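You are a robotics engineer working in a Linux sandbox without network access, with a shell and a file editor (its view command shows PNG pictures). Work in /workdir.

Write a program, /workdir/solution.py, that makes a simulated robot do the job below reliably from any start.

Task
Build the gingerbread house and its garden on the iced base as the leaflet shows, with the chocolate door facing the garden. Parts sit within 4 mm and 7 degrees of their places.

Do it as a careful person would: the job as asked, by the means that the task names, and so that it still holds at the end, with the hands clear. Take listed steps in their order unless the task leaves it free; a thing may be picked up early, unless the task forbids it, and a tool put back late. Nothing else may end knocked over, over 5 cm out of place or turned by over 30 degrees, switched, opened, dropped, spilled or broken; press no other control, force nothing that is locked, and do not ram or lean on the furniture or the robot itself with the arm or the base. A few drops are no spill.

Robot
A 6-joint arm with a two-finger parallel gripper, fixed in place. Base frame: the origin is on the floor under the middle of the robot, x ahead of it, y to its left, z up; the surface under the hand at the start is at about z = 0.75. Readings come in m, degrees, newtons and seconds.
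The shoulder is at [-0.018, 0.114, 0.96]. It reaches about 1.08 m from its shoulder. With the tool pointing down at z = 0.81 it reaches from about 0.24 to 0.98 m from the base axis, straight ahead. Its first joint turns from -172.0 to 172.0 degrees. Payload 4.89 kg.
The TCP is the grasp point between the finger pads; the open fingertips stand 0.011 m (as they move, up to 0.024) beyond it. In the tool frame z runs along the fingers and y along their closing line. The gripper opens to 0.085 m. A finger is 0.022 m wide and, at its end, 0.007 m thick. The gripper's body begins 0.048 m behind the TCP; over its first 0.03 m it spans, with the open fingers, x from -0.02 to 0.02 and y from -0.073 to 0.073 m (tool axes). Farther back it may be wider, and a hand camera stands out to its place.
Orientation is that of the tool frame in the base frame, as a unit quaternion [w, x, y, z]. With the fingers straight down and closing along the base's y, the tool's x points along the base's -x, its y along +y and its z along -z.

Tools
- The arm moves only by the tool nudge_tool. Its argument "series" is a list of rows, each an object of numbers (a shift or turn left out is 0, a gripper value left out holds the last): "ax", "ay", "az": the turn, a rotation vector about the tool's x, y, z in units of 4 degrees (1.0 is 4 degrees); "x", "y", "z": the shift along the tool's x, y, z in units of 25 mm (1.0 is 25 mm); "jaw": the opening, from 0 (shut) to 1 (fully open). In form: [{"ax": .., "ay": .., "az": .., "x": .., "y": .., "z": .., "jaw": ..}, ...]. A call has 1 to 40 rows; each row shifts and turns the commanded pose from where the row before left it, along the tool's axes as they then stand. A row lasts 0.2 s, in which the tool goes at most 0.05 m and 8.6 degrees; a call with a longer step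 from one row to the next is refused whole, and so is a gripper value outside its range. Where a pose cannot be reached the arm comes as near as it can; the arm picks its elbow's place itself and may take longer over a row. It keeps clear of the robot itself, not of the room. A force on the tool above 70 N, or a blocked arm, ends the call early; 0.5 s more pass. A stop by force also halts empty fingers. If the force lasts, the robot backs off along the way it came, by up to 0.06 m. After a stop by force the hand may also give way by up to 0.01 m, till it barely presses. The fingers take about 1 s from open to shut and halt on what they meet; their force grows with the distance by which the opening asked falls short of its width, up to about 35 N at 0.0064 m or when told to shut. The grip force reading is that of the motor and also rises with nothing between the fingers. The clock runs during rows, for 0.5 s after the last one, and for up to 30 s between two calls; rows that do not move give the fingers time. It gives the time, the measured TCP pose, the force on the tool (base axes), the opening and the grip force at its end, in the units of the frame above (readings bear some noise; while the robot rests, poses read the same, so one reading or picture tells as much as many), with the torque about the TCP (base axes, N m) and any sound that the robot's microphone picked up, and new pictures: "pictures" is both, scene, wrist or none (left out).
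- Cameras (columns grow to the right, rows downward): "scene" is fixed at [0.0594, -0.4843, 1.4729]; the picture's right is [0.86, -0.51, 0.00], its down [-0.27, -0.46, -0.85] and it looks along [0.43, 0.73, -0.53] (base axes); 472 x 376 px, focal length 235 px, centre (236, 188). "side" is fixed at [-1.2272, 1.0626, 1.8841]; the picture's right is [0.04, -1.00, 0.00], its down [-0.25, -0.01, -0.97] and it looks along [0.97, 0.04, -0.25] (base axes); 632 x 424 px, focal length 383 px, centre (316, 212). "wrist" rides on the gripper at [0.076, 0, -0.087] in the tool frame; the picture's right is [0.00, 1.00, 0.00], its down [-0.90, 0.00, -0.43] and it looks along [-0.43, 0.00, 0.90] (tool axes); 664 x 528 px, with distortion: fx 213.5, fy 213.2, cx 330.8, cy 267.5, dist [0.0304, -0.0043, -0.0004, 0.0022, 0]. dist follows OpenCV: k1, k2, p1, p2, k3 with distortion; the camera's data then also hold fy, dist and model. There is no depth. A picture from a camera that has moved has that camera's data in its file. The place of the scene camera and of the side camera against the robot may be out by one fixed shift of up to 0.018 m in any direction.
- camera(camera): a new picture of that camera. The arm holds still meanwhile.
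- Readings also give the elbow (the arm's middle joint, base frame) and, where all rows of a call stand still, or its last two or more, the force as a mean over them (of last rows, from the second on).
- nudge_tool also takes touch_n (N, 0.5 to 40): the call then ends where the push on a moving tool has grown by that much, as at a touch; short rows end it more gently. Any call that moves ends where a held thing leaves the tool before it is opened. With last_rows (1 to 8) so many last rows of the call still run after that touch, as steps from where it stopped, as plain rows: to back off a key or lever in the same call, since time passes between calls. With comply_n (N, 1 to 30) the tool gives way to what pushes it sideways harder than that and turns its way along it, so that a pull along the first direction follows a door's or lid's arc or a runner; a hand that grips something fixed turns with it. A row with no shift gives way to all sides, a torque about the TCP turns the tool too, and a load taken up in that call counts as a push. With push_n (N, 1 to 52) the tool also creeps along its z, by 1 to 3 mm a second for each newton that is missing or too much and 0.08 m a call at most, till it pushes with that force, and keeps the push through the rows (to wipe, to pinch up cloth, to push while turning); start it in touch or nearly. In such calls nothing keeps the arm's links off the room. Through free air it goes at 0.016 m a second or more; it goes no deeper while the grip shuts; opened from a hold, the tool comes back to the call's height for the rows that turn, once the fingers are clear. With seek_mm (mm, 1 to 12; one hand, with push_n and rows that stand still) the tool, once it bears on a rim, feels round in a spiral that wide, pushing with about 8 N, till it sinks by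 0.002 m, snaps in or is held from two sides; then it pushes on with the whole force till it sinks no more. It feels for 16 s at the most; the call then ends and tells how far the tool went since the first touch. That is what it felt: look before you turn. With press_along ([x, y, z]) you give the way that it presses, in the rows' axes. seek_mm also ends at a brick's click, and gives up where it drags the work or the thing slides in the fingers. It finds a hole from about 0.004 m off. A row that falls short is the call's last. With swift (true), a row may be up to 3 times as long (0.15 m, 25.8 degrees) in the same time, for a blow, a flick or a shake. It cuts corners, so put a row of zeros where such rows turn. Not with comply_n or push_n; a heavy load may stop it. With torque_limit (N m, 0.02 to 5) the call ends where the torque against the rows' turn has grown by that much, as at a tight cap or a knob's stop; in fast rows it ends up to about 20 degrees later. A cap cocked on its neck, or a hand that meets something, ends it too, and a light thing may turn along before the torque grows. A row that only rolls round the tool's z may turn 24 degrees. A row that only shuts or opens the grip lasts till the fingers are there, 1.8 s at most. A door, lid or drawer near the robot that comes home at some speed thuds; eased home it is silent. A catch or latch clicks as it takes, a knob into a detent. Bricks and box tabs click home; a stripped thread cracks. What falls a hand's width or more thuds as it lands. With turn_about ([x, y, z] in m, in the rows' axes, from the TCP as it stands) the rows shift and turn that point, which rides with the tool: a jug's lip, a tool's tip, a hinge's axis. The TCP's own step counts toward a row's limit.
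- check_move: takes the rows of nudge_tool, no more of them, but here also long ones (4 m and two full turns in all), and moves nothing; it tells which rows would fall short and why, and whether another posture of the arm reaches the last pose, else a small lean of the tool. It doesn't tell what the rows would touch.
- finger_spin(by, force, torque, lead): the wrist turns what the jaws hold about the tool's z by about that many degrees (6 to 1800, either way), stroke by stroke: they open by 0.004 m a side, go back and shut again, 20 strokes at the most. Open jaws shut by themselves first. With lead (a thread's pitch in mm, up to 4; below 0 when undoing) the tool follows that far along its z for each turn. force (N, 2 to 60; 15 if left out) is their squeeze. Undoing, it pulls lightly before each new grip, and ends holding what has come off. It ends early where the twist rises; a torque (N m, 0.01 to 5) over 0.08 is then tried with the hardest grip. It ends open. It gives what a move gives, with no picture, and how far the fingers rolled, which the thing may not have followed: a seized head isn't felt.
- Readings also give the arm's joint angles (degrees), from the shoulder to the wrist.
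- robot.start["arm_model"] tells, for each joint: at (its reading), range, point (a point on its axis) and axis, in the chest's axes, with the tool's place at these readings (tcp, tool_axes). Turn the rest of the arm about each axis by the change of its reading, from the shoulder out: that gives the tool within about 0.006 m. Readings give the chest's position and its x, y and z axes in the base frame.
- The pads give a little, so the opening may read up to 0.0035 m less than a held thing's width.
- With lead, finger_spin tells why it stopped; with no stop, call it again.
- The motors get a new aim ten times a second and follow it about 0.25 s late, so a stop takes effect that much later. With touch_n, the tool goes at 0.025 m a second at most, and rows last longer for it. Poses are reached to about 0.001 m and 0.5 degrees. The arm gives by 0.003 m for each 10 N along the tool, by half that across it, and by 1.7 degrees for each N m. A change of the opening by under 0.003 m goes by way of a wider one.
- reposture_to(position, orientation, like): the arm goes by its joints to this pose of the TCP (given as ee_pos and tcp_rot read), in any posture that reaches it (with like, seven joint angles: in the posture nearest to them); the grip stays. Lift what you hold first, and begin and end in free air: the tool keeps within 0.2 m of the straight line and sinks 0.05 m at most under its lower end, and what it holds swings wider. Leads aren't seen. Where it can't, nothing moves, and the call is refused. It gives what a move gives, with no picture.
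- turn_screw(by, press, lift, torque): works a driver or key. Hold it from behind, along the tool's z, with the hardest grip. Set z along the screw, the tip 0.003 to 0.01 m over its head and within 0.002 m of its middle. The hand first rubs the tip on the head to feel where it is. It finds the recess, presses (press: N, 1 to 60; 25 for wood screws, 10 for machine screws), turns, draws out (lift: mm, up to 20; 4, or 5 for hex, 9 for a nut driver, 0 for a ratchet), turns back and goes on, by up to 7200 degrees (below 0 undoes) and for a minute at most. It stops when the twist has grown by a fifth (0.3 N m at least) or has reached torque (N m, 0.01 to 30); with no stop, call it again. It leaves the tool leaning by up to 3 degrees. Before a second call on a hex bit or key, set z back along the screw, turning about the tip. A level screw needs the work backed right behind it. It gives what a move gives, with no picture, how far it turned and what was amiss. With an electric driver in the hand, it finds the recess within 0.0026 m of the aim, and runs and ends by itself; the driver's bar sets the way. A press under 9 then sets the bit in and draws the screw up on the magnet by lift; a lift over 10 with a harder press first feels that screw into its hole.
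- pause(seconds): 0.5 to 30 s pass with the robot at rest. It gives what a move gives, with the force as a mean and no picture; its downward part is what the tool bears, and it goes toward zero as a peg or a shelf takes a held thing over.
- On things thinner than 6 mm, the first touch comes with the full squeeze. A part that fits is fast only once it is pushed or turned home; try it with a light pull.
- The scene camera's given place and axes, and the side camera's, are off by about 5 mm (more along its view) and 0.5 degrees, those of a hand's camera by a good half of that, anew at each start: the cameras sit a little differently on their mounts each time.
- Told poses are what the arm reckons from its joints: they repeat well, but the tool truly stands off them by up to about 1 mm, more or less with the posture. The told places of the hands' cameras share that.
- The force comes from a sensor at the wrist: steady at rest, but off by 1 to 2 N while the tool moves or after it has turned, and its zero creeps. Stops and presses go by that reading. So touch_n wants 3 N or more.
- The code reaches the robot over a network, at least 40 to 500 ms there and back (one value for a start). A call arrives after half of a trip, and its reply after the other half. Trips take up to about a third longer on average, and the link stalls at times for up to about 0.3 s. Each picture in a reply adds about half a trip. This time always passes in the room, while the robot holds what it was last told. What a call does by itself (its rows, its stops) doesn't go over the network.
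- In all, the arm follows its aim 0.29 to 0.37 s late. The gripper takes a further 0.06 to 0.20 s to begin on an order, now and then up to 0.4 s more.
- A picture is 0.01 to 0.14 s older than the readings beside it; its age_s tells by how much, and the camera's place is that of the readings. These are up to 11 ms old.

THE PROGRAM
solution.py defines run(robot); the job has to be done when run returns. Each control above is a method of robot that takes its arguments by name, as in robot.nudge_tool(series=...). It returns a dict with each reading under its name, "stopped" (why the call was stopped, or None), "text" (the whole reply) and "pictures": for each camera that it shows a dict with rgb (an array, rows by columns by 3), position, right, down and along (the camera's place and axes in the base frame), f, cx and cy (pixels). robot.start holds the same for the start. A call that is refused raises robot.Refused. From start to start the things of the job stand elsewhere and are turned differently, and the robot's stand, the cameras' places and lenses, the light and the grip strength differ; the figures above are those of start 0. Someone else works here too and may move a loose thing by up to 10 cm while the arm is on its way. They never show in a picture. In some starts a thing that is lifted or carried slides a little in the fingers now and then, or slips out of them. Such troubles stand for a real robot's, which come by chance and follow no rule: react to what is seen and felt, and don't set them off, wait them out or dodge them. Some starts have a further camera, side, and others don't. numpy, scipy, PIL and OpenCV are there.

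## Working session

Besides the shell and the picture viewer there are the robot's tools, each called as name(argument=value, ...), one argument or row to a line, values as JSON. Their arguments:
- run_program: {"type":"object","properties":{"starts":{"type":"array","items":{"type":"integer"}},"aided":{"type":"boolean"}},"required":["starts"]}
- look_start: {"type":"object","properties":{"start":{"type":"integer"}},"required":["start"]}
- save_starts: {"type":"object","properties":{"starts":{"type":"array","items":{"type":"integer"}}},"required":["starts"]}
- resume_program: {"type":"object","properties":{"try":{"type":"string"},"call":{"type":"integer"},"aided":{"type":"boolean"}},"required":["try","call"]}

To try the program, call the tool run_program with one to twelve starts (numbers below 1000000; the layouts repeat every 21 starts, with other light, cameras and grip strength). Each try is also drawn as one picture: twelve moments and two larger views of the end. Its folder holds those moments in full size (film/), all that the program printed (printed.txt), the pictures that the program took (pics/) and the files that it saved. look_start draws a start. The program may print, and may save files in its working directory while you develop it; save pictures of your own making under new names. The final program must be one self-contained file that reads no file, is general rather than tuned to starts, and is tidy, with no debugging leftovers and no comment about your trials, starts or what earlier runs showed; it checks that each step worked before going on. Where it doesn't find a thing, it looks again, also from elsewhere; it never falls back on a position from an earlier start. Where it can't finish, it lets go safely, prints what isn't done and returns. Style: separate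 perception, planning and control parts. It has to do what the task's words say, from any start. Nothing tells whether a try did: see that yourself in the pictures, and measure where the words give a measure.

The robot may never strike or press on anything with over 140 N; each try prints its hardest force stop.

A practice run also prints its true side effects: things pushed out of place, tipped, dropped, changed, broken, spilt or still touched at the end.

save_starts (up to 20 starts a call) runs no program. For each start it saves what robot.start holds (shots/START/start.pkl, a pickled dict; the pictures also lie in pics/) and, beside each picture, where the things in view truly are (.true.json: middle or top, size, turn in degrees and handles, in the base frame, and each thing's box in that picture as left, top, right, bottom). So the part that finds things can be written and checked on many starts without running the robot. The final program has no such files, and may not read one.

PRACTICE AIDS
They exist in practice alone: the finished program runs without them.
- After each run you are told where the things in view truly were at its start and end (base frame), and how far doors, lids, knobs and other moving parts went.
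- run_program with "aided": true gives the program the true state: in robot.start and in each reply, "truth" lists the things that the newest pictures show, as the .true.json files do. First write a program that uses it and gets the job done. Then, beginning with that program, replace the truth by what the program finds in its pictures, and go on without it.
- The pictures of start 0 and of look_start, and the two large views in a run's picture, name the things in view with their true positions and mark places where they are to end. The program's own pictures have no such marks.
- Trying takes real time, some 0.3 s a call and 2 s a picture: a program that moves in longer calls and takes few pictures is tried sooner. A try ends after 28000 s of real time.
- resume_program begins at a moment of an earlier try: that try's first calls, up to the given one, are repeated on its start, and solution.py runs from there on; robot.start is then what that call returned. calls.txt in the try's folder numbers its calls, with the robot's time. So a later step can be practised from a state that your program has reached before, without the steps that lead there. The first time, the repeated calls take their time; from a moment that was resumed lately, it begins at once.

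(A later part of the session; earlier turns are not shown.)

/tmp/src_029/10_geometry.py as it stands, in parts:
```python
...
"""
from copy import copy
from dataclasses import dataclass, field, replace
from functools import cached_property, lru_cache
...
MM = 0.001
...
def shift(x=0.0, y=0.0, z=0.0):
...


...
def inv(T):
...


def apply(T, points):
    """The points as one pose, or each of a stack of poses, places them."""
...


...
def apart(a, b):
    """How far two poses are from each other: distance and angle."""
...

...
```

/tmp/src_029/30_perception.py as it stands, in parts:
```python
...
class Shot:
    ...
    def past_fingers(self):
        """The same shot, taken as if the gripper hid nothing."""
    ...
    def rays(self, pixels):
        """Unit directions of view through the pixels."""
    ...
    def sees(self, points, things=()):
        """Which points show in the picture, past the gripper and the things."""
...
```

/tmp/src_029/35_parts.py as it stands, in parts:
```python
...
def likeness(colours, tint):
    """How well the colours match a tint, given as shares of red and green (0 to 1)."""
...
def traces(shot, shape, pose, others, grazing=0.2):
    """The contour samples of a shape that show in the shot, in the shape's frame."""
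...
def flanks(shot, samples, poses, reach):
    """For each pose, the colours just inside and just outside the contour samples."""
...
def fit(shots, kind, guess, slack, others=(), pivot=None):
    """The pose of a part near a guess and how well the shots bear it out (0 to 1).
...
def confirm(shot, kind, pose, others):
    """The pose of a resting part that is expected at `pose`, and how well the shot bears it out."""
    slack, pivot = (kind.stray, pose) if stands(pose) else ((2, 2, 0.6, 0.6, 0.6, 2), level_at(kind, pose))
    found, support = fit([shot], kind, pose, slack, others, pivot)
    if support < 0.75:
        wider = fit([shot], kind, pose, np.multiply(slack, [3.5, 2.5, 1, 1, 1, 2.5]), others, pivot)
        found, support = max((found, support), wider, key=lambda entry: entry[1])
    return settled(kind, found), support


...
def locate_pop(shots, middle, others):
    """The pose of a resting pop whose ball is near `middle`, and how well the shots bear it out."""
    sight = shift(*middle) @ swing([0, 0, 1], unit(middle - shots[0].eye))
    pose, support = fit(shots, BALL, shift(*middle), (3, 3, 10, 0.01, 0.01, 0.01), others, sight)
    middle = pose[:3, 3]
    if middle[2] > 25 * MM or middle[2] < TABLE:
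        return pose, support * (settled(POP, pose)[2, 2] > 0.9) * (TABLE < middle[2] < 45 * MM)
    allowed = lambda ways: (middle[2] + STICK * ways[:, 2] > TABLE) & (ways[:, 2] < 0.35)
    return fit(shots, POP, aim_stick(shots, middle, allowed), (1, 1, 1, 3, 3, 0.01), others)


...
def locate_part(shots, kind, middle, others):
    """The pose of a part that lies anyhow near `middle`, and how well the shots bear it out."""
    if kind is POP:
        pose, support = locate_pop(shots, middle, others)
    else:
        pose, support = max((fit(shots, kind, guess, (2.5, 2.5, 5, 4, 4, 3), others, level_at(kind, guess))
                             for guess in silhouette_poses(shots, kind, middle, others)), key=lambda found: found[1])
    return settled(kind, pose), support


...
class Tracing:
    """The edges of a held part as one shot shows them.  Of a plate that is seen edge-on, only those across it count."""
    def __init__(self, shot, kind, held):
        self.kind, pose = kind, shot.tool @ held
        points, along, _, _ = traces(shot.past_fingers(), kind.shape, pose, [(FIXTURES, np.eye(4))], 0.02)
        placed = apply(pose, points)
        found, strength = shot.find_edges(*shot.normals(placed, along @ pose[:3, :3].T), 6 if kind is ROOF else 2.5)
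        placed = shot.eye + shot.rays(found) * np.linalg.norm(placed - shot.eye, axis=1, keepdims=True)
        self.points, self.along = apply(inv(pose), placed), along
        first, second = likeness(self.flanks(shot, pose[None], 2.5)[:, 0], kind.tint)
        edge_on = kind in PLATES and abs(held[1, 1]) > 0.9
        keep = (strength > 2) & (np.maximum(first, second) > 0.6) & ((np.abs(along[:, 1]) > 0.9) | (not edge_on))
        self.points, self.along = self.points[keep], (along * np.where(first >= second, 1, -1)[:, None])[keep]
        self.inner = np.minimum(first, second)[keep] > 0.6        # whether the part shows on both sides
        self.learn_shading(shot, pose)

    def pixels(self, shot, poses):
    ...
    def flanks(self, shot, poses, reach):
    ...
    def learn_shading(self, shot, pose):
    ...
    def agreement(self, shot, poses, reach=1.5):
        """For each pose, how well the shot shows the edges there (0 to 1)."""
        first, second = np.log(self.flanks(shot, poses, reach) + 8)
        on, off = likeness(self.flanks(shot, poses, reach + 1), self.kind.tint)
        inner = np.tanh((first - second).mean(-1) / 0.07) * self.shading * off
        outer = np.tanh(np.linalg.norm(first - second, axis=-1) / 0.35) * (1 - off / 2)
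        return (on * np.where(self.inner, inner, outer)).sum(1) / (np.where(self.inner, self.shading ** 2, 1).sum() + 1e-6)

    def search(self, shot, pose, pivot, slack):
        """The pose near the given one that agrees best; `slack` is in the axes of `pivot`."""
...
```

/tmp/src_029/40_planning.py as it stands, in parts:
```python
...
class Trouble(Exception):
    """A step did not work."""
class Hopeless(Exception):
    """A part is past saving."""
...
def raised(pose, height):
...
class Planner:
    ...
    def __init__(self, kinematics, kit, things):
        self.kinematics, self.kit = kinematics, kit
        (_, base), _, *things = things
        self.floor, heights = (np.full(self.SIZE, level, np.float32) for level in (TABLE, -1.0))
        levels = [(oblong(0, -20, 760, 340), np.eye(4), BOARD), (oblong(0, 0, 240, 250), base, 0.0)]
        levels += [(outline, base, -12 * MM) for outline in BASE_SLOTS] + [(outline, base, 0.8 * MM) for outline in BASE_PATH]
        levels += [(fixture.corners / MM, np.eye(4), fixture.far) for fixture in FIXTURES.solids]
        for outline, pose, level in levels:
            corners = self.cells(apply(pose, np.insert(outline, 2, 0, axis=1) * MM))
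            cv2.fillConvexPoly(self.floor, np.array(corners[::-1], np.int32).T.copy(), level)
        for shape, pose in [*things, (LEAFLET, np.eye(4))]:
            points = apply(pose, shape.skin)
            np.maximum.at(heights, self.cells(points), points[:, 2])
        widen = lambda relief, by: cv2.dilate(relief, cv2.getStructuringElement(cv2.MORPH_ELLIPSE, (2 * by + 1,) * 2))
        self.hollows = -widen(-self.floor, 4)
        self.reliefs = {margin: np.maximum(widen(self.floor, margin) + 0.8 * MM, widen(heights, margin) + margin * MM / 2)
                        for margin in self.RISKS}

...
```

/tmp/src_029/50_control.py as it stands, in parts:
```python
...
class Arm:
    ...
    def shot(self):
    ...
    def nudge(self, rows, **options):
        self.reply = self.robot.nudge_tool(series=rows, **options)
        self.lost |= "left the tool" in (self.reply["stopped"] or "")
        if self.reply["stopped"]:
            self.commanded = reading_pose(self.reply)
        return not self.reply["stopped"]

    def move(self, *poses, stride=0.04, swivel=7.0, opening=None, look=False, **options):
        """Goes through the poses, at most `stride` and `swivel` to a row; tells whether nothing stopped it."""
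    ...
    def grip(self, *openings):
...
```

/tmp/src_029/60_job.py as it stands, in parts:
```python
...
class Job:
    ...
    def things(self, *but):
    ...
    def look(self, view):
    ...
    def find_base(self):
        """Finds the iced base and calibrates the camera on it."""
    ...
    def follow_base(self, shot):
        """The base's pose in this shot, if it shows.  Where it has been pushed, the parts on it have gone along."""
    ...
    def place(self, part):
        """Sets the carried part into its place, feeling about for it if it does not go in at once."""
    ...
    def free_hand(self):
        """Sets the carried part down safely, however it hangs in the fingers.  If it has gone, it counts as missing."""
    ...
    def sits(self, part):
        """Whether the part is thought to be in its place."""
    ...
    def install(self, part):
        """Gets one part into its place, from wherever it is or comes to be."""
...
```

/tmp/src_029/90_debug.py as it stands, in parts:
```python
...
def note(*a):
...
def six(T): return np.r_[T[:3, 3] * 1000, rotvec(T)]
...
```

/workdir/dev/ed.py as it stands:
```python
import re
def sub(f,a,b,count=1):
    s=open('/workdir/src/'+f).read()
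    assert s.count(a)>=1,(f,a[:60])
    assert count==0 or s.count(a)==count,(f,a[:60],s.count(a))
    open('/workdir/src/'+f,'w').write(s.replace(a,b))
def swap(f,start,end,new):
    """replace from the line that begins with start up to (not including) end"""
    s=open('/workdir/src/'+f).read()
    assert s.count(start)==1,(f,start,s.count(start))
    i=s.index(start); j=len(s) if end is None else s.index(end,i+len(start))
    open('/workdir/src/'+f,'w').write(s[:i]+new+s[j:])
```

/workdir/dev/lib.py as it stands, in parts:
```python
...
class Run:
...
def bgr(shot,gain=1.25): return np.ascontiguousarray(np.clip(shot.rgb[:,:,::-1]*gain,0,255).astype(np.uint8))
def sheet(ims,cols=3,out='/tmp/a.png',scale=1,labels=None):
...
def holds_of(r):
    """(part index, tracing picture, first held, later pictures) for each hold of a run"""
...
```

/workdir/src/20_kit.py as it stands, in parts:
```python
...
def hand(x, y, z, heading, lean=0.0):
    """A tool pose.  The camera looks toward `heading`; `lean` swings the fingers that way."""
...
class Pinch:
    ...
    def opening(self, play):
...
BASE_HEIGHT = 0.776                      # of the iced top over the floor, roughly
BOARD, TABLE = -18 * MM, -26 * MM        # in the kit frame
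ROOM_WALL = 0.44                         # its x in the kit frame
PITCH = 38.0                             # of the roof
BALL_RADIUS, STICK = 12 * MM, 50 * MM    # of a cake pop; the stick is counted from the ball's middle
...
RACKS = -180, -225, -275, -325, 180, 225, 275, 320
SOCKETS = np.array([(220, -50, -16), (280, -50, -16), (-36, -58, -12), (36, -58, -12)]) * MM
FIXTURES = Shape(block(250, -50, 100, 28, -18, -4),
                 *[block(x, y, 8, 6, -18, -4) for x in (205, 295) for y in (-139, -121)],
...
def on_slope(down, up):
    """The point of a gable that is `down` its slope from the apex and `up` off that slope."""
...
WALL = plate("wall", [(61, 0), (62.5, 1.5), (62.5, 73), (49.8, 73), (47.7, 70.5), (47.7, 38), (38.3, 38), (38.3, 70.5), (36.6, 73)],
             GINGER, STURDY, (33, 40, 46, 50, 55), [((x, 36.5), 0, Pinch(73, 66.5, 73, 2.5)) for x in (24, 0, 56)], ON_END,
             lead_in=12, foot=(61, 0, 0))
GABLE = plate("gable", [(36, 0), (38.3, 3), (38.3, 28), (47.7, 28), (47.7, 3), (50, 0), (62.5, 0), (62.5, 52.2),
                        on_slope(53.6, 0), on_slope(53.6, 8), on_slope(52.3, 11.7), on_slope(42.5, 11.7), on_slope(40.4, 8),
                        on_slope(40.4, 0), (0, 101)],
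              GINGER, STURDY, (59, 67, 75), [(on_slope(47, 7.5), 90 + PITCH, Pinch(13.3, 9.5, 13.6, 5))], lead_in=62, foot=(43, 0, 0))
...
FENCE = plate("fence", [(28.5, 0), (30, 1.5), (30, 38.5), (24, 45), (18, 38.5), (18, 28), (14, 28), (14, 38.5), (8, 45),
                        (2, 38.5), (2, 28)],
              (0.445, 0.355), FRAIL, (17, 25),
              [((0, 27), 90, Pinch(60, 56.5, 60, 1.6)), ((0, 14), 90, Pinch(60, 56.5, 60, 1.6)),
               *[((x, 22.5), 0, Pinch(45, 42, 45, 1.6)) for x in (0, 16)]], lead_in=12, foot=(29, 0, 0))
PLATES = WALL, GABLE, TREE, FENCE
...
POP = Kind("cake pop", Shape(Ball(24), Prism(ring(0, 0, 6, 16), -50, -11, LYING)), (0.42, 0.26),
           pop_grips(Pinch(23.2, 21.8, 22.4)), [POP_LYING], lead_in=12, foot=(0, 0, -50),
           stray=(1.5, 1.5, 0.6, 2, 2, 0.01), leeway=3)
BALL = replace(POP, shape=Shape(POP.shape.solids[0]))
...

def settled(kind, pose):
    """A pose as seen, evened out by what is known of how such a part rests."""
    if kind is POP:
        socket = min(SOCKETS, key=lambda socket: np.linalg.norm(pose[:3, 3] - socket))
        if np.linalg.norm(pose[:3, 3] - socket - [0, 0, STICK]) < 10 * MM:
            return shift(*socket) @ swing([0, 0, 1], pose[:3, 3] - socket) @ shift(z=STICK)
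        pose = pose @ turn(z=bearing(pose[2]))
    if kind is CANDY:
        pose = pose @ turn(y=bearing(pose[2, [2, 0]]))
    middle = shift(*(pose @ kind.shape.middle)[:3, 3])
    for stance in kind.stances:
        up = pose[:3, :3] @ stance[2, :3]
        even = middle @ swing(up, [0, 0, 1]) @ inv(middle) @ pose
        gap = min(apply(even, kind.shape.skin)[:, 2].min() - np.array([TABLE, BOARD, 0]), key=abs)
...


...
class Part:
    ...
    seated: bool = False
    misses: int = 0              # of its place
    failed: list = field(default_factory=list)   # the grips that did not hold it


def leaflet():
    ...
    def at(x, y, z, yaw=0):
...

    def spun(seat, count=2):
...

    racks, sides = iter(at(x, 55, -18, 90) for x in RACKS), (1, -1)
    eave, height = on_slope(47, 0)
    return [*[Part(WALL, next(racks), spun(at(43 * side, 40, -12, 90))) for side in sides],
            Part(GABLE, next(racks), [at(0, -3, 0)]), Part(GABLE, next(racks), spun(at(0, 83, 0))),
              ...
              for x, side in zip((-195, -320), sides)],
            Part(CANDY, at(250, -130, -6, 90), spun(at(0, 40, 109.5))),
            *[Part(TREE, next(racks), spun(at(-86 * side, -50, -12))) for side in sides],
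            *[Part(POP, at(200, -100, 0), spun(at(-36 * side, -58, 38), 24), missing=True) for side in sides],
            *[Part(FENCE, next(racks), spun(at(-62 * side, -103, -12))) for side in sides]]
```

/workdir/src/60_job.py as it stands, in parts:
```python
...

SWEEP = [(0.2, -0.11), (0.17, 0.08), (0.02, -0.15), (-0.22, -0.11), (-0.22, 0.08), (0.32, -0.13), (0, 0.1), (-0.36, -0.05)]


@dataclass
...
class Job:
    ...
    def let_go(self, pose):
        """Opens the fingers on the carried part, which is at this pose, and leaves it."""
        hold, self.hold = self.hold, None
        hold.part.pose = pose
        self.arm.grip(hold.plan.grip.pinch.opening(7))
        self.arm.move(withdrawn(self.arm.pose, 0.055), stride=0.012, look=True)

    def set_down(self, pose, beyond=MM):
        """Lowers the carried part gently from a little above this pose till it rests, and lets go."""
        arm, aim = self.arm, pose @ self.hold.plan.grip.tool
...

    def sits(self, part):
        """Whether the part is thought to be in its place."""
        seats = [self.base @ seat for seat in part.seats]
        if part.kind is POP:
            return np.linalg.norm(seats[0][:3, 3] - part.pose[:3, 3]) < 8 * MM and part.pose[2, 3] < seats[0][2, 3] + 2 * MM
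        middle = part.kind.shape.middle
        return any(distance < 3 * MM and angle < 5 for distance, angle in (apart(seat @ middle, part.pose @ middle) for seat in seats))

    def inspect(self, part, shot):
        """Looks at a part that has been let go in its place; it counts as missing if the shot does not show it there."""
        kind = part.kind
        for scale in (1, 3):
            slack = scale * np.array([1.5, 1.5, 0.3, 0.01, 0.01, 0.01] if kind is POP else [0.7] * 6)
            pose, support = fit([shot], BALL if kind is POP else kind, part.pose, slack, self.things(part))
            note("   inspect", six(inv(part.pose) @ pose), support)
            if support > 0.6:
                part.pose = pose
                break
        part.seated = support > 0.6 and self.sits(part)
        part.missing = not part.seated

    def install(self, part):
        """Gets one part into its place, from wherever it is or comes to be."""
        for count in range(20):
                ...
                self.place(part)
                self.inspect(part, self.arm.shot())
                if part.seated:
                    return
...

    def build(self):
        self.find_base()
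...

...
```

```bash
cd /workdir/dev && export OMP_NUM_THREADS=1; (V=0 python3 ev_follow.py P 29/106 29/108 29/110 28/109 > /tmp/old_P.txt 2>&1 &) ; (V=0 python3 ev_follow.py r 29/106 29/108 29/110; V=0 python3 ev_follow.py c 29/106 29/108 29/110;V=0 python3 ev_follow.py p 29/106 29/108 29/110 ) > /tmp/old_o.txt 2>&1; sleep 20; cat /tmp/old_P.txt /tmp/old_o.txt
python3 - <<'E'
from ed import *
sub('35_parts.py','''        self.inner = np.minimum(first, second)[keep] > 0.6        # whether the part shows on both sides
''','''        pixels, normals = self.pixels(shot, pose)
        beyond = shot.eye + shot.rays(pixels - 2.5 * normals)
        backed = shot.sees(beyond) != shot.sees(beyond, [(kind.shape, pose)])
        self.inner = backed | (np.minimum(first, second)[keep] > 0.6)     # whether the part shows on both sides
''')
sub('35_parts.py','''        self.kind, pose = kind, shot.tool @ held
        points, along, _, _ = traces(shot.past_fingers(), kind.shape''','''        self.kind, pose, shot = kind, shot.tool @ held, shot.past_fingers()
        points, along, _, _ = traces(shot, kind.shape''')
E
(V=0 python3 ev_follow.py P 29/106 29/108 29/110 28/109 > /tmp/new_P.txt 2>&1 &) ; (V=0 python3 ev_follow.py r 29/106 29/108 29/110; V=0 python3 ev_follow.py c 29/106 29/108 29/110;V=0 python3 ev_follow.py p 29/106 29/108 29/110 ) > /tmp/new_o.txt 2>&1; sleep 20; echo; cat /tmp/new_P.txt /tmp/new_o.txt
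```

```text
## 29 106 n 16 updated 0 bad 0 sup q10 0.81 t 0.00
## 29 108 n 16 updated 1 bad 0 sup q10 0.81 t 0.14
## 29 110 n 16 updated 0 bad 0 sup q10 0.87 t 0.00
## 29 106 n 7 updated 0 bad 7 sup q10 0.90 t 0.00
## 29 108 n 7 updated 0 bad 7 sup q10 0.84 t 0.00
## 29 110 n 7 updated 0 bad 7 sup q10 0.84 t 0.00
## 29 106 n 23 updated 1 bad 0 sup q10 0.70 t 0.14
## 29 108 n 21 updated 1 bad 0 sup q10 0.73 t 0.04
## 29 110 n 16 updated 2 bad 0 sup q10 0.75 t 0.09

## 29 106 n 140 updated 5 bad 9 sup q10 0.66 t 0.09
## 29 108 n 113 updated 1 bad 14 sup q10 0.70 t 0.15
## 29 110 n 114 updated 1 bad 0 sup q10 0.74 t 0.08
## 28 109 n 51 updated 0 bad 0 sup q10 0.54 t 0.32
## 29 106 n 16 updated 1 bad 0 sup q10 0.30 t 4.45
## 29 108 n 16 updated 1 bad 8 sup q10 0.36 t 3.91
## 29 110 n 16 updated 1 bad 0 sup q10 0.48 t 3.50
## 29 106 n 7 updated 0 bad 7 sup q10 0.90 t 0.00
## 29 108 n 7 updated 0 bad 7 sup q10 0.79 t 0.00
## 29 110 n 7 updated 0 bad 7 sup q10 0.82 t 0.00
## 29 106 n 23 updated 1 bad 0 sup q10 0.65 t 0.23
## 29 108 n 21 updated 1 bad 0 sup q10 0.67 t 0.16
## 29 110 n 16 updated 2 bad 0 sup q10 0.67 t 0.22
```

```bash
cd /workdir/dev && export OMP_NUM_THREADS=1; cat /tmp/old_P.txt; python3 - <<'E'
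from ed import *
sub('35_parts.py','''        backed = shot.sees(beyond) != shot.sees(beyond, [(kind.shape, pose)])
''','''        backed = edge_on & ~shot.sees(beyond, [(kind.shape, pose)])
''')
E
V=1 python3 ev_follow.py P 29/106 29/108 29/110 28/109 2>&1 | cut -c1-130 | head -70
```

```text
## 29 106 n 140 updated 5 bad 9 sup q10 0.67 t 0.08
## 29 108 n 113 updated 1 bad 14 sup q10 0.78 t 0.03
## 29 110 n 114 updated 1 bad 0 sup q10 0.73 t 0.07
## 28 109 n 51 updated 0 bad 0 sup q10 0.61 t 0.05
29 106 gable 70 79 N 31 sup 0.57 est [ 0.00  0.00  0.00] 0.2 true [ 0.50  1.80  0.40] 0  
29 106 tree 180 190 N 9 sup 0.53 est [ 0.00  0.00  0.00] 0.1 true [-2.40 -0.30 -0.20] 0 BAD 
29 106 tree 180 194 N 9 sup 0.56 est [ 0.00  0.00  0.00] 0.1 true [-2.30 -0.00  0.10] 0 BAD 
29 106 tree 180 199 N 9 sup 0.61 est [ 0.00 -0.00 -3.20] 0.1 true [  0.80  -0.30 -10.00] 4 BAD 
29 106 tree 180 200 N 9 sup 0.51 est [ 0.00 -0.00 -3.20] 0.1 true [ 0.90 -0.50 -9.60] 4 BAD 
29 106 tree 180 208 N 9 sup 0.57 est [ 0.00 -0.00 -3.20] 0.1 true [ 0.60 -0.30 -9.90] 4 BAD 
29 106 tree 180 209 N 9 sup 0.53 est [ 0.00 -0.00 -7.50] 0.1 true [  2.10  -0.40 -14.30] 6 BAD upd
29 106 tree 180 210 N 9 sup 0.75 est [ 0.00 -0.00 -7.50] 0.1 true [  1.70   0.30 -14.50] 6 BAD 
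29 106 tree 180 215 N 9 sup 0.26 est [ 0.00 -0.00 -7.50] 0.1 true [  1.60  -0.30 -13.90] 6 BAD 
29 106 tree 180 216 N 9 sup 0.42 est [ 0.00 -0.00 -7.50] 0.1 true [  1.90  -0.30 -16.00] 7 BAD 
## 29 106 n 140 updated 5 bad 9 sup q10 0.66 t 0.09
29 108 gable 77 87 N 32 sup 0.79 est [ 0.00  0.00  0.00] 0.2 true [ 2.20  0.70 -1.20] 0 BAD 
29 108 gable 77 89 N 32 sup 0.90 est [ 0.00  0.00  0.00] 0.2 true [ 2.30  0.10 -0.70] 0 BAD 
29 108 gable 77 92 N 32 sup 0.88 est [ 0.00  0.00  0.00] 0.1 true [ 2.30  0.60 -0.80] 0 BAD 
29 108 tree 190 194 N 16 sup 0.96 est [ 0.00  0.00  0.00] 0.2 true [-2.40  1.10 -1.00] 0 BAD 
29 108 tree 190 195 N 16 sup 0.87 est [ 0.00  0.00  0.00] 0.1 true [-2.30  0.80 -1.40] 0 BAD 
29 108 tree 190 196 N 16 sup 0.86 est [ 0.00  0.00  0.00] 0.1 true [-2.60  0.50 -0.80] 0 BAD 
29 108 tree 190 197 N 16 sup 0.99 est [ 0.00  0.00  0.00] 0.1 true [-2.50  0.60 -1.10] 0 BAD 
29 108 tree 190 198 N 16 sup 0.98 est [ 0.00  0.00  0.00] 0.1 true [-2.60 -0.10 -1.40] 0 BAD 
29 108 tree 190 199 N 16 sup 0.95 est [ 0.00  0.00  0.00] 0.1 true [-2.70 -0.20 -1.20] 0 BAD 
29 108 tree 190 200 N 16 sup 0.99 est [ 0.00  0.00  0.00] 0.1 true [-2.40 -0.40 -1.20] 0 BAD 
29 108 tree 190 202 N 16 sup 0.75 est [ 0.00  0.00  0.00] 0.1 true [-2.50 -0.60 -2.40] 1 BAD 
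29 108 tree 190 203 N 16 sup 0.91 est [ 0.00 -0.00 -2.50] 0.8 true [-2.30 -0.30 -3.20] 1 BAD upd
29 108 tree 190 206 N 16 sup 0.94 est [ 0.00 -0.00 -2.50] 0.9 true [-3.00 -0.30 -3.20] 0 BAD 
29 108 tree 190 207 N 16 sup 1.00 est [ 0.00 -0.00 -2.50] 0.8 true [-2.80 -0.40 -3.20] 0 BAD 
29 108 fence 289 312 N 40 sup 0.48 est [ 0.00  0.00  0.00] 0.1 true [-0.90 -0.70 -1.00] 1  
## 29 108 n 113 updated 1 bad 14 sup q10 0.70 t 0.14
29 110 fence 303 324 N 39 sup 0.54 est [ 0.00  0.00  0.00] 0.2 true [ 0.30 -0.40 -0.40] 1  
## 29 110 n 114 updated 1 bad 0 sup q10 0.74 t 0.08
28 109 tree 17 23 N 10 sup 0.51 est [ 0.00  0.00  0.00] 0.5 true [-1.20 -0.00  0.00] 0  
28 109 fence 105 109 N 24 sup 0.51 est [ 0.00  0.00  0.00] 3.2 true [ 0.40 -0.30 -0.50] 3  
28 109 fence 105 110 N 24 sup 0.48 est [ 0.00  0.00  0.00] 3.7 true [ 0.90 -0.20 -0.80] 4  
28 109 fence 105 113 N 24 sup 0.50 est [ 0.00  0.00  0.00] 2.8 true [-0.10 -0.20 -1.20] 3  
28 109 fence 105 115 N 24 sup 0.60 est [ 0.00  0.00  0.00] 0.4 true [ 0.80  0.00 -0.90] 0  
28 109 fence 161 162 N 38 sup 0.55 est [ 0.00  0.00  0.00] 0.1 true [ 0.60  0.00 -0.40] 0  
28 109 fence 161 168 N 38 sup 0.56 est [ 0.00  0.00  0.00] 0.1 true [ 0.70  0.10 -0.20] 0  
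28 109 fence 161 169 N 38 sup 0.59 est [ 0.00  0.00  0.00] 0.1 true [ 0.70 -0.70 -0.40] 0  
28 109 fence 161 173 N 38 sup 0.54 est [ 0.00  0.00  0.00] 0.1 true [ 0.60  0.60 -0.60] 0  
28 109 fence 161 175 N 38 sup 0.57 est [ 0.00  0.00  0.00] 0.1 true [ 0.70 -0.50 -0.40] 0  
28 109 fence 161 182 N 38 sup 0.50 est [ 0.00  0.00  0.00] 0.1 true [ 0.70  0.20 -0.30] 0  
## 28 109 n 51 updated 0 bad 0 sup q10 0.54 t 0.33
```

```bash
cd /workdir/dev && export OMP_NUM_THREADS=1; python3 - <<'E'
from ed import *
swap('35_parts.py','''        edge_on = kind in PLATES and abs(held[1, 1]) > 0.9
''','''        self.learn_shading(shot, pose)''','''        along = self.along = along * np.where(first >= second, 1, -1)[:, None]
        inner = np.minimum(first, second) > 0.6        # whether the part shows on both sides
        keep = (strength > 2) & (np.maximum(first, second) > 0.6)
        if kind in PLATES and abs(held[1, 1]) > 0.9:
            pixels, normals = self.pixels(shot, pose)
            open_beyond = shot.sees(shot.eye + shot.rays(pixels - 2.5 * normals), [(kind.shape, pose)])
            keep &= (np.abs(along[:, 1]) > 0.9) & (inner | open_beyond)
        self.points, self.along, self.inner = self.points[keep], along[keep], inner[keep]
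''')
E
V=1 python3 ev_follow.py P 29/106 29/108 29/110 28/109 28/111 28/107 2>&1 | cut -c1-130 | grep -v "108 tree\|108 gable\|106 tree"
```

```text
29 106 gable 70 79 N 30 sup 0.57 est [ 0.00  0.00  0.00] 0.2 true [ 0.50  1.80  0.40] 0  
## 29 106 n 140 updated 5 bad 9 sup q10 0.69 t 0.09
## 29 108 n 113 updated 1 bad 14 sup q10 0.82 t 0.02
29 110 fence 260 275 N 24 sup 0.64 est [ 1.00 -0.00 -0.60] 3.0 true [ 0.40  0.60 -0.40] 0 BAD upd
29 110 fence 260 280 N 24 sup 0.97 est [ 1.00 -0.00 -0.60] 3.1 true [ 0.20  0.90 -1.10] 0 BAD 
29 110 fence 260 281 N 24 sup 0.94 est [-1.30 -0.00  1.40] 3.6 true [ 0.30  0.80 -1.20] 0 BAD upd
29 110 fence 260 282 N 24 sup 0.81 est [-1.30 -0.00  1.40] 3.6 true [ 0.10  0.60 -0.90] 0 BAD 
29 110 fence 260 289 N 24 sup 0.90 est [-1.30 -0.00  1.40] 3.4 true [ 0.10  0.50 -0.80] 0 BAD 
29 110 fence 260 290 N 24 sup 0.89 est [-1.30 -0.00  1.40] 3.4 true [-0.20  0.60 -0.70] 0 BAD 
## 29 110 n 114 updated 3 bad 6 sup q10 0.83 t 0.03
28 109 tree 17 23 N 10 sup 0.51 est [ 0.00  0.00  0.00] 0.5 true [-1.20 -0.00  0.00] 0  
28 109 fence 105 109 N 24 sup 0.51 est [ 0.00  0.00  0.00] 3.2 true [ 0.40 -0.30 -0.50] 3  
28 109 fence 105 110 N 24 sup 0.48 est [ 0.00  0.00  0.00] 3.7 true [ 0.90 -0.20 -0.80] 4  
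28 109 fence 105 113 N 24 sup 0.50 est [ 0.00  0.00  0.00] 2.8 true [-0.10 -0.20 -1.20] 3  
28 109 fence 105 115 N 24 sup 0.60 est [ 0.00  0.00  0.00] 0.4 true [ 0.80  0.00 -0.90] 0  
28 109 fence 161 182 N 27 sup 0.87 est [-2.40 -0.00  1.20] 2.7 true [ 0.70  0.20 -0.30] 0 BAD upd
## 28 109 n 51 updated 1 bad 1 sup q10 0.61 t 0.12
## 28 111 n 54 updated 0 bad 0 sup q10 0.86 t 0.00
## 28 107 n 51 updated 0 bad 0 sup q10 0.85 t 0.00
```

```bash
cd /workdir/dev && export OMP_NUM_THREADS=1; python3 - <<'E'
from ed import *
sub('35_parts.py','''            open_beyond = shot.sees(shot.eye + shot.rays(pixels - 2.5 * normals), [(kind.shape, pose)])
            keep &= (np.abs(along[:, 1]) > 0.9) & (inner | open_beyond)
''','''            inner |= ~shot.sees(shot.eye + shot.rays(pixels - 2.5 * normals), [(kind.shape, pose)])
            keep &= np.abs(along[:, 1]) > 0.9
''')
E
cat > /tmp/t.py <<'E'
from lib import *
r=Run(28,109); ims=[];labs=[]
for i,n0,held,pics in [h for h in holds_of(r) if h[1] in (161,)]:
  tr=Tracing(r.shot(n0),FENCE,held)
  print(tr.shading.round(1)); print(tr.inner.astype(int))
  for n in (n0,162,168,173,175,182):
    s=r.shot(n); box=(310,235,360,380); im=cv2.resize(bgr(s,1.3)[box[1]:box[3],box[0]:box[2]],None,fx=4,fy=4,interpolation=cv2.INTER_CUBIC)
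    px,_=tr.pixels(s,(s.tool@held)[None])
    for u,inn in zip((px[0]-box[:2]+0.5)*4-0.5,tr.inner): cv2.circle(im,tuple(np.round(u).astype(int)),1,(0,255,255) if inn else (255,255,0),-1)
    ims.append(im); labs.append(f'{n}')
sheet(ims,6,labels=labs)
E
python3 - < /tmp/t.py
```

```text
[-1.00 -1.00 -1.00 -1.00  1.00  1.00 -1.00  1.00  1.00 -1.00  1.00  1.00  1.00  1.00  1.00  1.00  1.00  1.00  1.00  1.00  1.00  1.00  1.00 -0.20 -0.70  1.00 -1.00 -1.00 -1.00
 -1.00  0.90  1.00  0.90  0.80 -1.00 -1.00 -1.00 -1.00]
[ 0  0  0  0  1  1  1  1  1  1  1  1  1  1  1  1  1  1  1  1  1  1  1  1  1  1  1  1  1  1  1  1  1  1  0  0  0  0]
```

View /tmp/a.png

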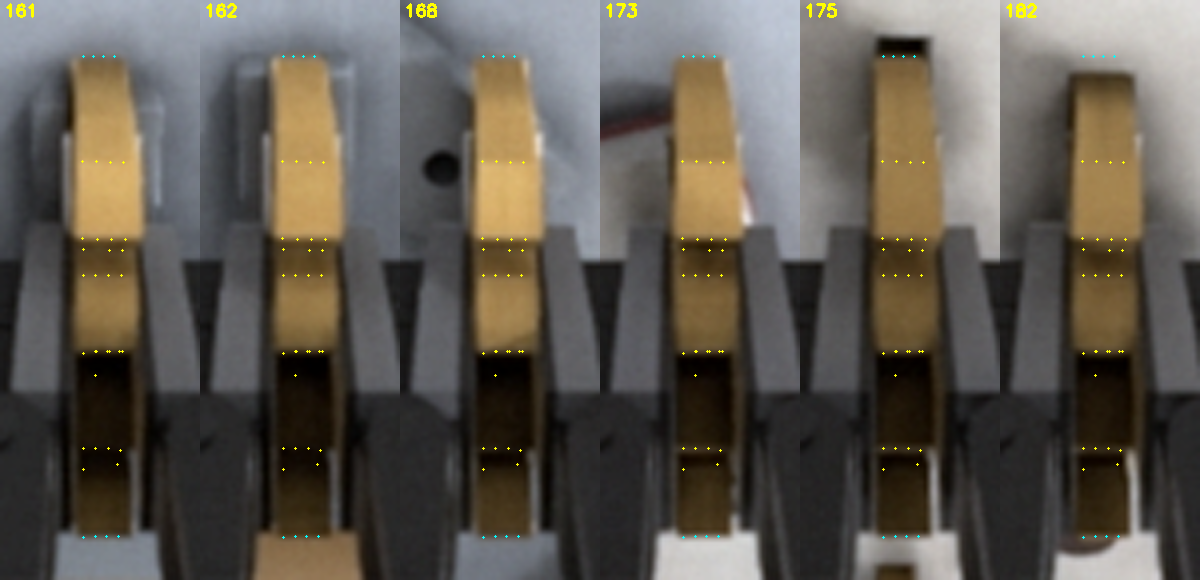

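```bash
cd /workdir/dev && export OMP_NUM_THREADS=1; python3 - <<'E'
from ed import *
sub('35_parts.py','''        on, off = likeness(self.flanks(shot, poses, reach + 1), self.kind.tint)
        inner = np.tanh((first - second).mean(-1) / 0.07) * self.shading * off
''','''        sides = self.flanks(shot, poses, reach + 1)
        (on, off), black = likeness(sides, self.kind.tint), sides[1].sum(-1) < 50
        inner = np.tanh((first - second).mean(-1) / 0.07) * self.shading * np.maximum(off, black)
''')
E
V=1 python3 ev_follow.py P 29/106 29/108 29/110 28/109 28/111 28/107 2>&1 | cut -c1-130 | grep -v "108 tree\|108 gable\|106 tree"
```

```text
29 106 gable 70 79 N 31 sup 0.57 est [ 0.00  0.00  0.00] 0.2 true [ 0.50  1.80  0.40] 0  
## 29 106 n 140 updated 5 bad 9 sup q10 0.68 t 0.09
## 29 108 n 113 updated 1 bad 14 sup q10 0.81 t 0.00
## 29 110 n 114 updated 1 bad 0 sup q10 0.81 t 0.02
28 109 tree 17 23 N 10 sup 0.51 est [ 0.00  0.00  0.00] 0.5 true [-1.20 -0.00  0.00] 0  
28 109 fence 105 109 N 24 sup 0.51 est [ 0.00  0.00  0.00] 3.2 true [ 0.40 -0.30 -0.50] 3  
28 109 fence 105 110 N 24 sup 0.48 est [ 0.00  0.00  0.00] 3.7 true [ 0.90 -0.20 -0.80] 4  
28 109 fence 105 113 N 24 sup 0.50 est [ 0.00  0.00  0.00] 2.8 true [-0.10 -0.20 -1.20] 3  
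28 109 fence 105 115 N 24 sup 0.60 est [ 0.00  0.00  0.00] 0.4 true [ 0.80  0.00 -0.90] 0  
## 28 109 n 51 updated 0 bad 0 sup q10 0.61 t 0.07
## 28 111 n 54 updated 0 bad 0 sup q10 0.87 t 0.00
## 28 107 n 51 updated 0 bad 0 sup q10 0.82 t 0.00
```

```bash
cd /workdir/dev && python3 - <<'E'
from ed import *
sub('20_kit.py','''BOARD, TABLE = -18 * MM, -26 * MM        # in the kit frame
''','''BOARD, TABLE = -18 * MM, -26 * MM        # in the kit frame
SLOT = -11.4 * MM                        # the floor of the base's slots and holes
''')
sub('20_kit.py','''SOCKETS = np.array([(220, -50, -16), (280, -50, -16), (-36, -58, -12), (36, -58, -12)]) * MM
''','''POP_STAND = [(x * MM, -50 * MM, -16 * MM) for x in (220, 280)]
POP_HOLES = [(x * MM, -58 * MM, SLOT) for x in (-36, 36)]
''')
sub('20_kit.py','''def settled(kind, pose):
    """A pose as seen, evened out by what is known of how such a part rests."""
    if kind is POP:
        socket = min(SOCKETS, key=lambda socket: np.linalg.norm(pose[:3, 3] - socket))
''','''def settled(kind, pose, base):
    """A pose as seen, evened out by what is known of how such a part rests."""
    if kind is POP:
        socket = min(np.vstack([POP_STAND, apply(base, POP_HOLES)]), key=lambda at: np.linalg.norm(pose[:3, 3] - at))
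''')
sub('20_kit.py','''    misses: int = 0              # of its place
''','''    misses: int = 0              # of its place
    settings: int = 0            # how often it was let go there
''')
sub('20_kit.py','''    eave, height = on_slope(47, 0)
''','''    (eave, height), floor = on_slope(47, 0), SLOT / MM
''')
sub('20_kit.py','at(43 * side, 40, -12, 90)','at(43 * side, 40, floor, 90)')
sub('20_kit.py','at(0, 40, 109.5)','at(0, 40, 108.8)')
sub('20_kit.py','at(-86 * side, -50, -12)','at(-86 * side, -50, floor)')
sub('20_kit.py','at(-62 * side, -103, -12)','at(-62 * side, -103, floor)')
sub('20_kit.py','''spun(at(-36 * side, -58, 38), 24), missing=True) for side in sides],''','''spun(shift(*hole) @ shift(z=STICK), 24), missing=True) for hole in POP_HOLES],''')
sub('35_parts.py','return settled(kind, found), support','return settled(kind, found, others[0][1]), support')
sub('35_parts.py','return settled(kind, pose), support','return settled(kind, pose, others[0][1]), support')
sub('35_parts.py','(settled(POP, pose)[2, 2] > 0.9)','(settled(POP, pose, others[0][1])[2, 2] > 0.9)')
sub('40_planning.py','(outline, base, -12 * MM)','(outline, base, SLOT)')
sub('60_job.py','''        """Opens the fingers on the carried part, which is at this pose, and leaves it."""
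        hold, self.hold = self.hold, None
        hold.part.pose = pose
        self.arm.grip(hold.plan.grip.pinch.opening(7))
''','''        """Opens the fingers on the carried part, which is at this pose, and leaves it.

        They only ease off at first, so that they stop it if it starts to tip."""
        hold, self.hold = self.hold, None
        hold.part.pose = pose
        for play in (2.5, 7):
            self.arm.grip(hold.plan.grip.pinch.opening(play))
''')
swap('60_job.py','''    def sits(self, part):''','''    def install(self, part):''','''    def sits(self, part):
        """Whether the part is thought to be in its place.  A pop has to stand upright, or it sags further."""
        seats = [self.base @ seat for seat in part.seats]
        if part.kind is POP:
            off = (part.pose - seats[0])[:3, 3] / MM
            return np.linalg.norm(off[:2]) < 1.8 + 0.5 * part.settings and abs(off[2]) < 2.5
        middle = part.kind.shape.middle
        return any(distance < 3 * MM and angle < 5 for distance, angle in (apart(seat @ middle, part.pose @ middle) for seat in seats))

    def inspect(self, part, shots):
        """Looks at a part that has been let go in its place; it counts as missing if the shots do not show it there."""
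        kind = part.kind
        for scale in (1, 3):
            slack = scale * np.array([1.5, 1.5, 0.3, 0.01, 0.01, 0.01] if kind is POP else [0.7] * 6)
            pose, support = fit(shots, BALL if kind is POP else kind, part.pose, slack, self.things(part))
            note("   inspect", kind.name, six(inv(part.pose) @ pose), support)
            if support > 0.6:
                part.pose = pose
                break
        part.seated = support > 0.6 and self.sits(part)
        part.missing = not part.seated

''')
sub('60_job.py','''                self.inspect(part, self.arm.shot())
''','''                part.settings += 1
                self.inspect(part, [self.arm.shot()])
''')
swap('60_job.py','''    def build(self):''',None,'''    def review(self):
        """Looks over the finished work.  The walls and gables are right if the roof on them is."""
        shots = [self.look(self.base @ view) for view in OVERVIEW]
        self.follow_base(shots[0])
        for part in self.parts:
            if part.kind not in (WALL, GABLE):
                self.inspect(part, shots)

    def build(self):
        self.find_base()
        for part in self.parts:
            if part.missing:
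                self.search(part)
        for _ in range(3):
            for part in self.parts:
                if not part.seated:
                    note("=====", part.kind.name)
                    self.install(part)
            note("===== review")
            self.review()
            if all(part.seated for part in self.parts):
                return
        raise Hopeless("the last look did not show every part in its place")

    def stand_clear(self):
        if self.hold:
            self.free_hand()
        self.arm.move(raised(self.arm.pose, 0.2), touch_n=8)


def run(robot):
    job = Job(robot)
    try:
        job.build()
    except (Trouble, Hopeless) as trouble:
        note("TROUBLE", trouble)
        left = [part.kind.name for part in job.parts if not part.seated]
        print(f"Stopped because {trouble}.  Not in place: {', '.join(left)}.")
    else:
        print("The house and its garden are built.")
    with suppress(Trouble):
        job.stand_clear()
''')
sub('60_job.py','''(0, 0.1), (-0.36, -0.05)]
''','''(0, 0.1), (-0.36, -0.05)]
OVERVIEW = hand(0, 0.02, 0.18, 90, -10), hand(-0.05, -0.09, 0.12, 90, 10), hand(0.05, -0.09, 0.12, 90, 10)
''')
sub('10_geometry.py','from copy import copy\n','from contextlib import suppress\nfrom copy import copy\n')
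sub('50_control.py','''        self.reply = self.robot.nudge_tool(series=rows, **options)
''','''        try:
            self.reply = self.robot.nudge_tool(series=rows, **options)
        except self.robot.Refused as refusal:
            raise Trouble(f"a move was refused ({refusal})") from refusal
''')
E
grep -n SOCKETS ../src/*.py *.py; ./brief.sh 29
```

```text
## /workdir/runs/029_start106
 search(0.90) search(0.92)
wall#12: fit(0.93,g0) a2 [#29 it has slipped in the fingers] land fit(0.95,g0) a1 i0.97
wall#49: fit(0.95,g8) a0 i0.92
gable#65: door(1.02) fit(0.97,g1) a3 i0.88
gable#93: fit(0.96,g0) a0 i0.94
roof panel#118: fit(0.87,g2) a0 i0.95
roof panel#135: fit(0.99,g2) a1 i0.91
candy stick#151: fit(0.72,g1) a0 i0.82
tree#166: fit(0.69,g0) a2 a6 a3 i0.43 i0.61 search(0.74) fit(0.82,g1D) fit(0.83,g0) a1 i0.86
tree#272: fit(0.71,g0) a10 i0.76
cake pop#305: fit(0.93,g30D) fit(0.92,g10) a2 i0.60
cake pop#343: fit(0.91,g7) L#346 a0 i0.91
fence#358: fit(0.93,g0) a10 i0.72
fence#401: fit(0.85,g0) a0 i0.66 | real time 1592.576 cpu 88.649 3.
## /workdir/runs/029_start108
 search(0.97) search(0.94)
wall#13: fit(0.88,g0) a2 i0.93
wall#32: fit(0.94,g8) a0 i0.95
gable#48: door(0.97) fit(0.97,g1) a0 i0.96
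gable#73: fit(0.97,g0) a5 i0.92
roof panel#103: fit(0.97,g2) a4 i0.96
roof panel#124: fit(1.0,g2) a0 i0.95
candy stick#139: fit(0.83,g1) a4 i0.88
tree#158: fit(0.78,g0) a0 i0.85
tree#182: fit(0.78,g0) a0 a1 i0.82
cake pop#210: fit(0.97,g7D) fit(0.93,g4) a0 i0.95
cake pop#243: fit(0.96,g48) a1 i0.83
fence#259: fit(0.95,g0) a0 i0.81
fence#284: fit(0.86,g0) a6 i0.91 | real time 1275.55 cpu 65.455 3.1
## /workdir/runs/029_start110
 search(0.94) search(0.91)
wall#14: fit(0.95,g0) a4 i0.89
wall#35: fit(0.95,g8) a0 i0.86
gable#51: door(1.04) fit(0.92,g1) a0 i0.94
gable#76: fit(0.97,g0) a6 i0.98
roof panel#107: fit(0.95,g2) a7 i0.98
roof panel#131: fit(1.0,g2) a2 i0.98
candy stick#148: fit(0.81,g1) a6 i0.92
tree#169: fit(0.77,g0) a0 i0.84
tree#192: fit(0.72,g0) a4 i0.86
cake pop#222: fit(0.92,g4) a0 i1.0
cake pop#238: fit(0.96,g7) L#241 a0 i0.77
fence#254: fit(0.92,g0) a3 a5 i0.80
fence#293: fit(0.89,g0) a4 i0.80 | real time 1217.345 cpu 67.61 3.1
```

```bash
cd /workdir/dev && ./brief.sh 27; ./brief.sh 26;  ./brief.sh 25 | cut -c1-260; cat exp_drop.py
```

```text
## /workdir/runs/027_start106
 search(0.92) search(0.91)
wall#12: fit(0.92,g0) a2 a1 [#37 it turned in the fingers] a2 fit(0.92,g0) a0 a8 a0 a2 a2 [#95 it is not seen in the fingers as it ] a7 fit(0.91,g0) a9 a2 [#144 it is not seen in the fingers as it ] a5 fit(0.92,g0) a0 a1 a1 [#193 it turned in the fingers] [#214 again: it could not be carried there] search(0.87) fit(0.87,g1) a5 a3 a11 i0.85
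wall#264: fit(0.92,g8) a1 i0.80
gable#280: door(1.04) fit(0.94,g1) a0 i0.83
gable#304: fit(0.94,g0) a1 i0.93 | real time 1140.393 cpu 92.086 3.
## /workdir/runs/027_start108
 search(0.95) search(0.89)
wall#13: fit(0.94,g0) a11 i0.89
wall#40: fit(0.93,g8) a5 i0.89
gable#60: door(0.95) fit(0.92,g1) [#68 it is not seen in the fingers as it ] [#78 again: it could not be carried there] search(0.89) fit(0.64,g132D) a2 door(0.0) door(-0.0) door(-0.0) door(-0.0) door(0.0) door(0.00) door(-0.0) door(0.00) | real time 468.858 cpu 61.545 3.1
## /workdir/runs/027_start110
 search(0.94) search(0.93)
wall#14: fit(0.93,g0) a0 i0.87
wall#30: fit(0.94,g8) a2 i0.94
gable#47: door(1.02) fit(0.93,g1) [#69 it is not seen in the fingers as it ] [#71 again: it is not seen in the fingers] search(0.91) fit(0.89,g111D) [#85 it is not seen in the fingers as it ] [#87 again: it is not seen in the fingers] search(0.88) fit(0.89,g155D) [#103 it is not seen in the fingers as it ] [#105 again: it is not seen in the fingers] [#109 there is no way there] [#109 there is no way there] [#109 there is no way there] [#109 there is no way there] [#109 there is no way there] [#109 there is no way there] [#109 there is no way there] [#109 there is no way there] [#109 there is no way there] [#109 there is no way there] [#109 there is no way there] TRACEBACK | real time 477.03 cpu 86.988 3.13
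## /workdir/runs/026_start106
 TRACEBACK | real time 17.997 cpu 3.023 3.13.
## /workdir/runs/026_start108
 TRACEBACK | real time 23.104 cpu 3.836 3.13.
## /workdir/runs/026_start110
 TRACEBACK | real time 19.229 cpu 3.162 3.13.
## /workdir/runs/025_start106
 search(0.92) search(0.90)
wall#12: fit(0.89,g0) a4 i0.92
wall#28: fit(0.91,g0) a5 [#43 it slid in the fingers] a8 fit(0.88,g0) [#65 it slid in the fingers] a1 fit(0.90,g0) L#79 [#80 it slipped out of the fingers] search(0.72) fit(0.77,g1) a13 [#111 it slid in the fingers] a1 fit(0.77,g1) a4 [#133 it slid in the fing
## /workdir/runs/025_start107
 search(0.95) search(0.91)
wall#12: fit(0.91,g0) a4 i0.84
wall#28: fit(0.9,g0) a3 i0.78
gable#43: door(1.06) fit(0.97,g1) a5 i0.82
gable#61: fit(0.96,g0) a4 i0.89
roof panel#77: fit(0.98,g2) a1 i0.94
roof panel#90: fit(1.0,g2) a2 i0.94
candy stick#104: fit(0.74,g1) a4 i0.84
tree#120: fit(0.69,g0) a0 i0.82
tree#132: fit(0.68,g0) a2 i0.84
cake pop#149: fit(0.95,g15D) [#153 the fingers did not get hold of it] fit(0.94,g38D) [#158 the fingers did not get hold of it] fit(0.97,g15D) fit(0.94,g54D) L#163 a1 fit(0.86,g7) a4 L#198 a2 i0.16 i0.24 search(0.0) search(0.0) search(1.0) [#215 there is no ro
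## /workdir/runs/025_start108
 search(0.95) search(0.93)
wall#13: fit(0.90,g0) [#20 it slid in the fingers] a13 fit(0.67,g0) [#47 it slid in the fingers] a6 fit(0.65,g0) [#67 it slid in the fingers] a0 fit(0.62,g0) a6 [#90 it slid in the fingers] a3 fit(0.66,g0) a2 a1 i0.72
wall#118: fit(0.93,g0) L#124 [#125 it slipped out of the fingers] search(0.96) fit(0.94,g209D) a4 fit(0.91,g84D) L#165 [#167 the fingers did not get hold of it] fit(0.8,g106D) [#173 the fingers did not get hold of it] fit(0.69,g80D) [#180 the fingers did not g
## /workdir/runs/025_start109
 search(0.91) search(0.77)
wall#13: fit(0.91,g0) a3 i0.88
wall#28: fit(0.93,g0) a7 i0.85
gable#47: door(0.97) fit(0.89,g1) a7 i0.87
gable#67: fit(0.93,g0) a1 i0.64
roof panel#80: fit(0.97,g2) a3 i0.96
roof panel#95: fit(1.0,g2) a5 i0.97
candy stick#112: fit(0.71,g1) a10 i0.86
tree#134: fit(0.82,g0) a4 i0.88
tree#150: fit(0.73,g0) a0 i0.83
cake pop#166: fit(0.84,g9) L#183 a1 a2 [#194 it is not seen in the fingers as it ] [#197 again: it is not seen in the fingers] search(0.0) search(0.67) [#207 there is no room to grip it] | real time 846.845 cpu 66.065 3.1
## /workdir/runs/025_start110
 search(0.95) search(0.89)
wall#12: fit(0.94,g0) L#18 [#19 it slipped out of the fingers] search(0.94) fit(0.87,g125D) L#30 [#44 the fingers did not get hold of it] fit(0.91,g147D) fit(0.91,g129D) [#57 the fingers did not get hold of it] fit(0.82,g151D) [#73 the fingers did not get hold
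## /workdir/runs/025_start111
 search(0.98) search(0.92)
wall#12: fit(0.88,g0) a6 i0.92
wall#30: fit(0.92,g0) a1 i0.95
gable#43: door(1.07) fit(0.91,g1) a0 i0.86
gable#56: fit(0.97,g0) a5 i0.93
roof panel#73: fit(1.0,g2) a0 i0.95
roof panel#85: fit(1.0,g2) a6 i0.98
candy stick#103: fit(0.83,g1) a0 i0.87
tree#115: fit(0.70,g0) a7 i0.76
tree#137: fit(0.67,g0) a1 i0.84
cake pop#154: fit(0.96,g12) L#167 [#216 the fingers did not get hold of it] fit(0.81,g52D) a0 fit(0.75,g6) a1 i0.31 i0.87
cake pop#310: fit(0.92,g7) L#316 [#339 the fingers did not get hold of it] fit(0.71,g6) [#382 the fingers did not get hold of it] fit(0.59,g4) [#394 the fingers did not get hold of it] fit(0.68,g8) a1 a7 [#455 it is not seen in the fingers as it ] [#457 again:

_ONLY, _DROP = __ONLY__, __DROP__
def run(robot):
    job = Job(robot); arm = job.arm
    rng = np.random.default_rng(int(np.asarray(robot.start['pictures']['wrist']['rgb'], np.int64).sum()))
    todo = set(_DROP); carry = job.carry
    def faulty(pose):
        hold = job.hold
        if job.parts.index(hold.part) in todo:
            todo.discard(job.parts.index(hold.part))
            route = job.planner().route(arm.pose, pose @ inv(hold.held), round(arm.opening, 3), apply(hold.held, hold.part.kind.shape.skin), 12 * MM)
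            k = int(rng.integers(2, len(route) * 2 // 3))
            arm.move(*route[:k], stride=0.025)
            arm.grip(hold.plan.grip.pinch.opening(3.2)); arm.move(shift(z=0.05) @ route[k + 2], stride=0.01)
            note("DROPPED at", k, "of", len(route)); arm.lost = True; raise Trouble("dropped")
        return carry(pose)
    job.carry = faulty
    job.find_base()
    for part in job.parts:
        if part.missing: job.search(part)
    for i in _ONLY:
        part = job.parts[i]; note("=====", part.kind.name)
        try: job.install(part)
        except (Trouble, Hopeless) as e:
            note("FAILED", e); print("failed", i, e)
            if job.hold: job.free_hand()
            if i < 6: break
    job.look(hand(0, -0.1, 0.17, 90, 10))
```

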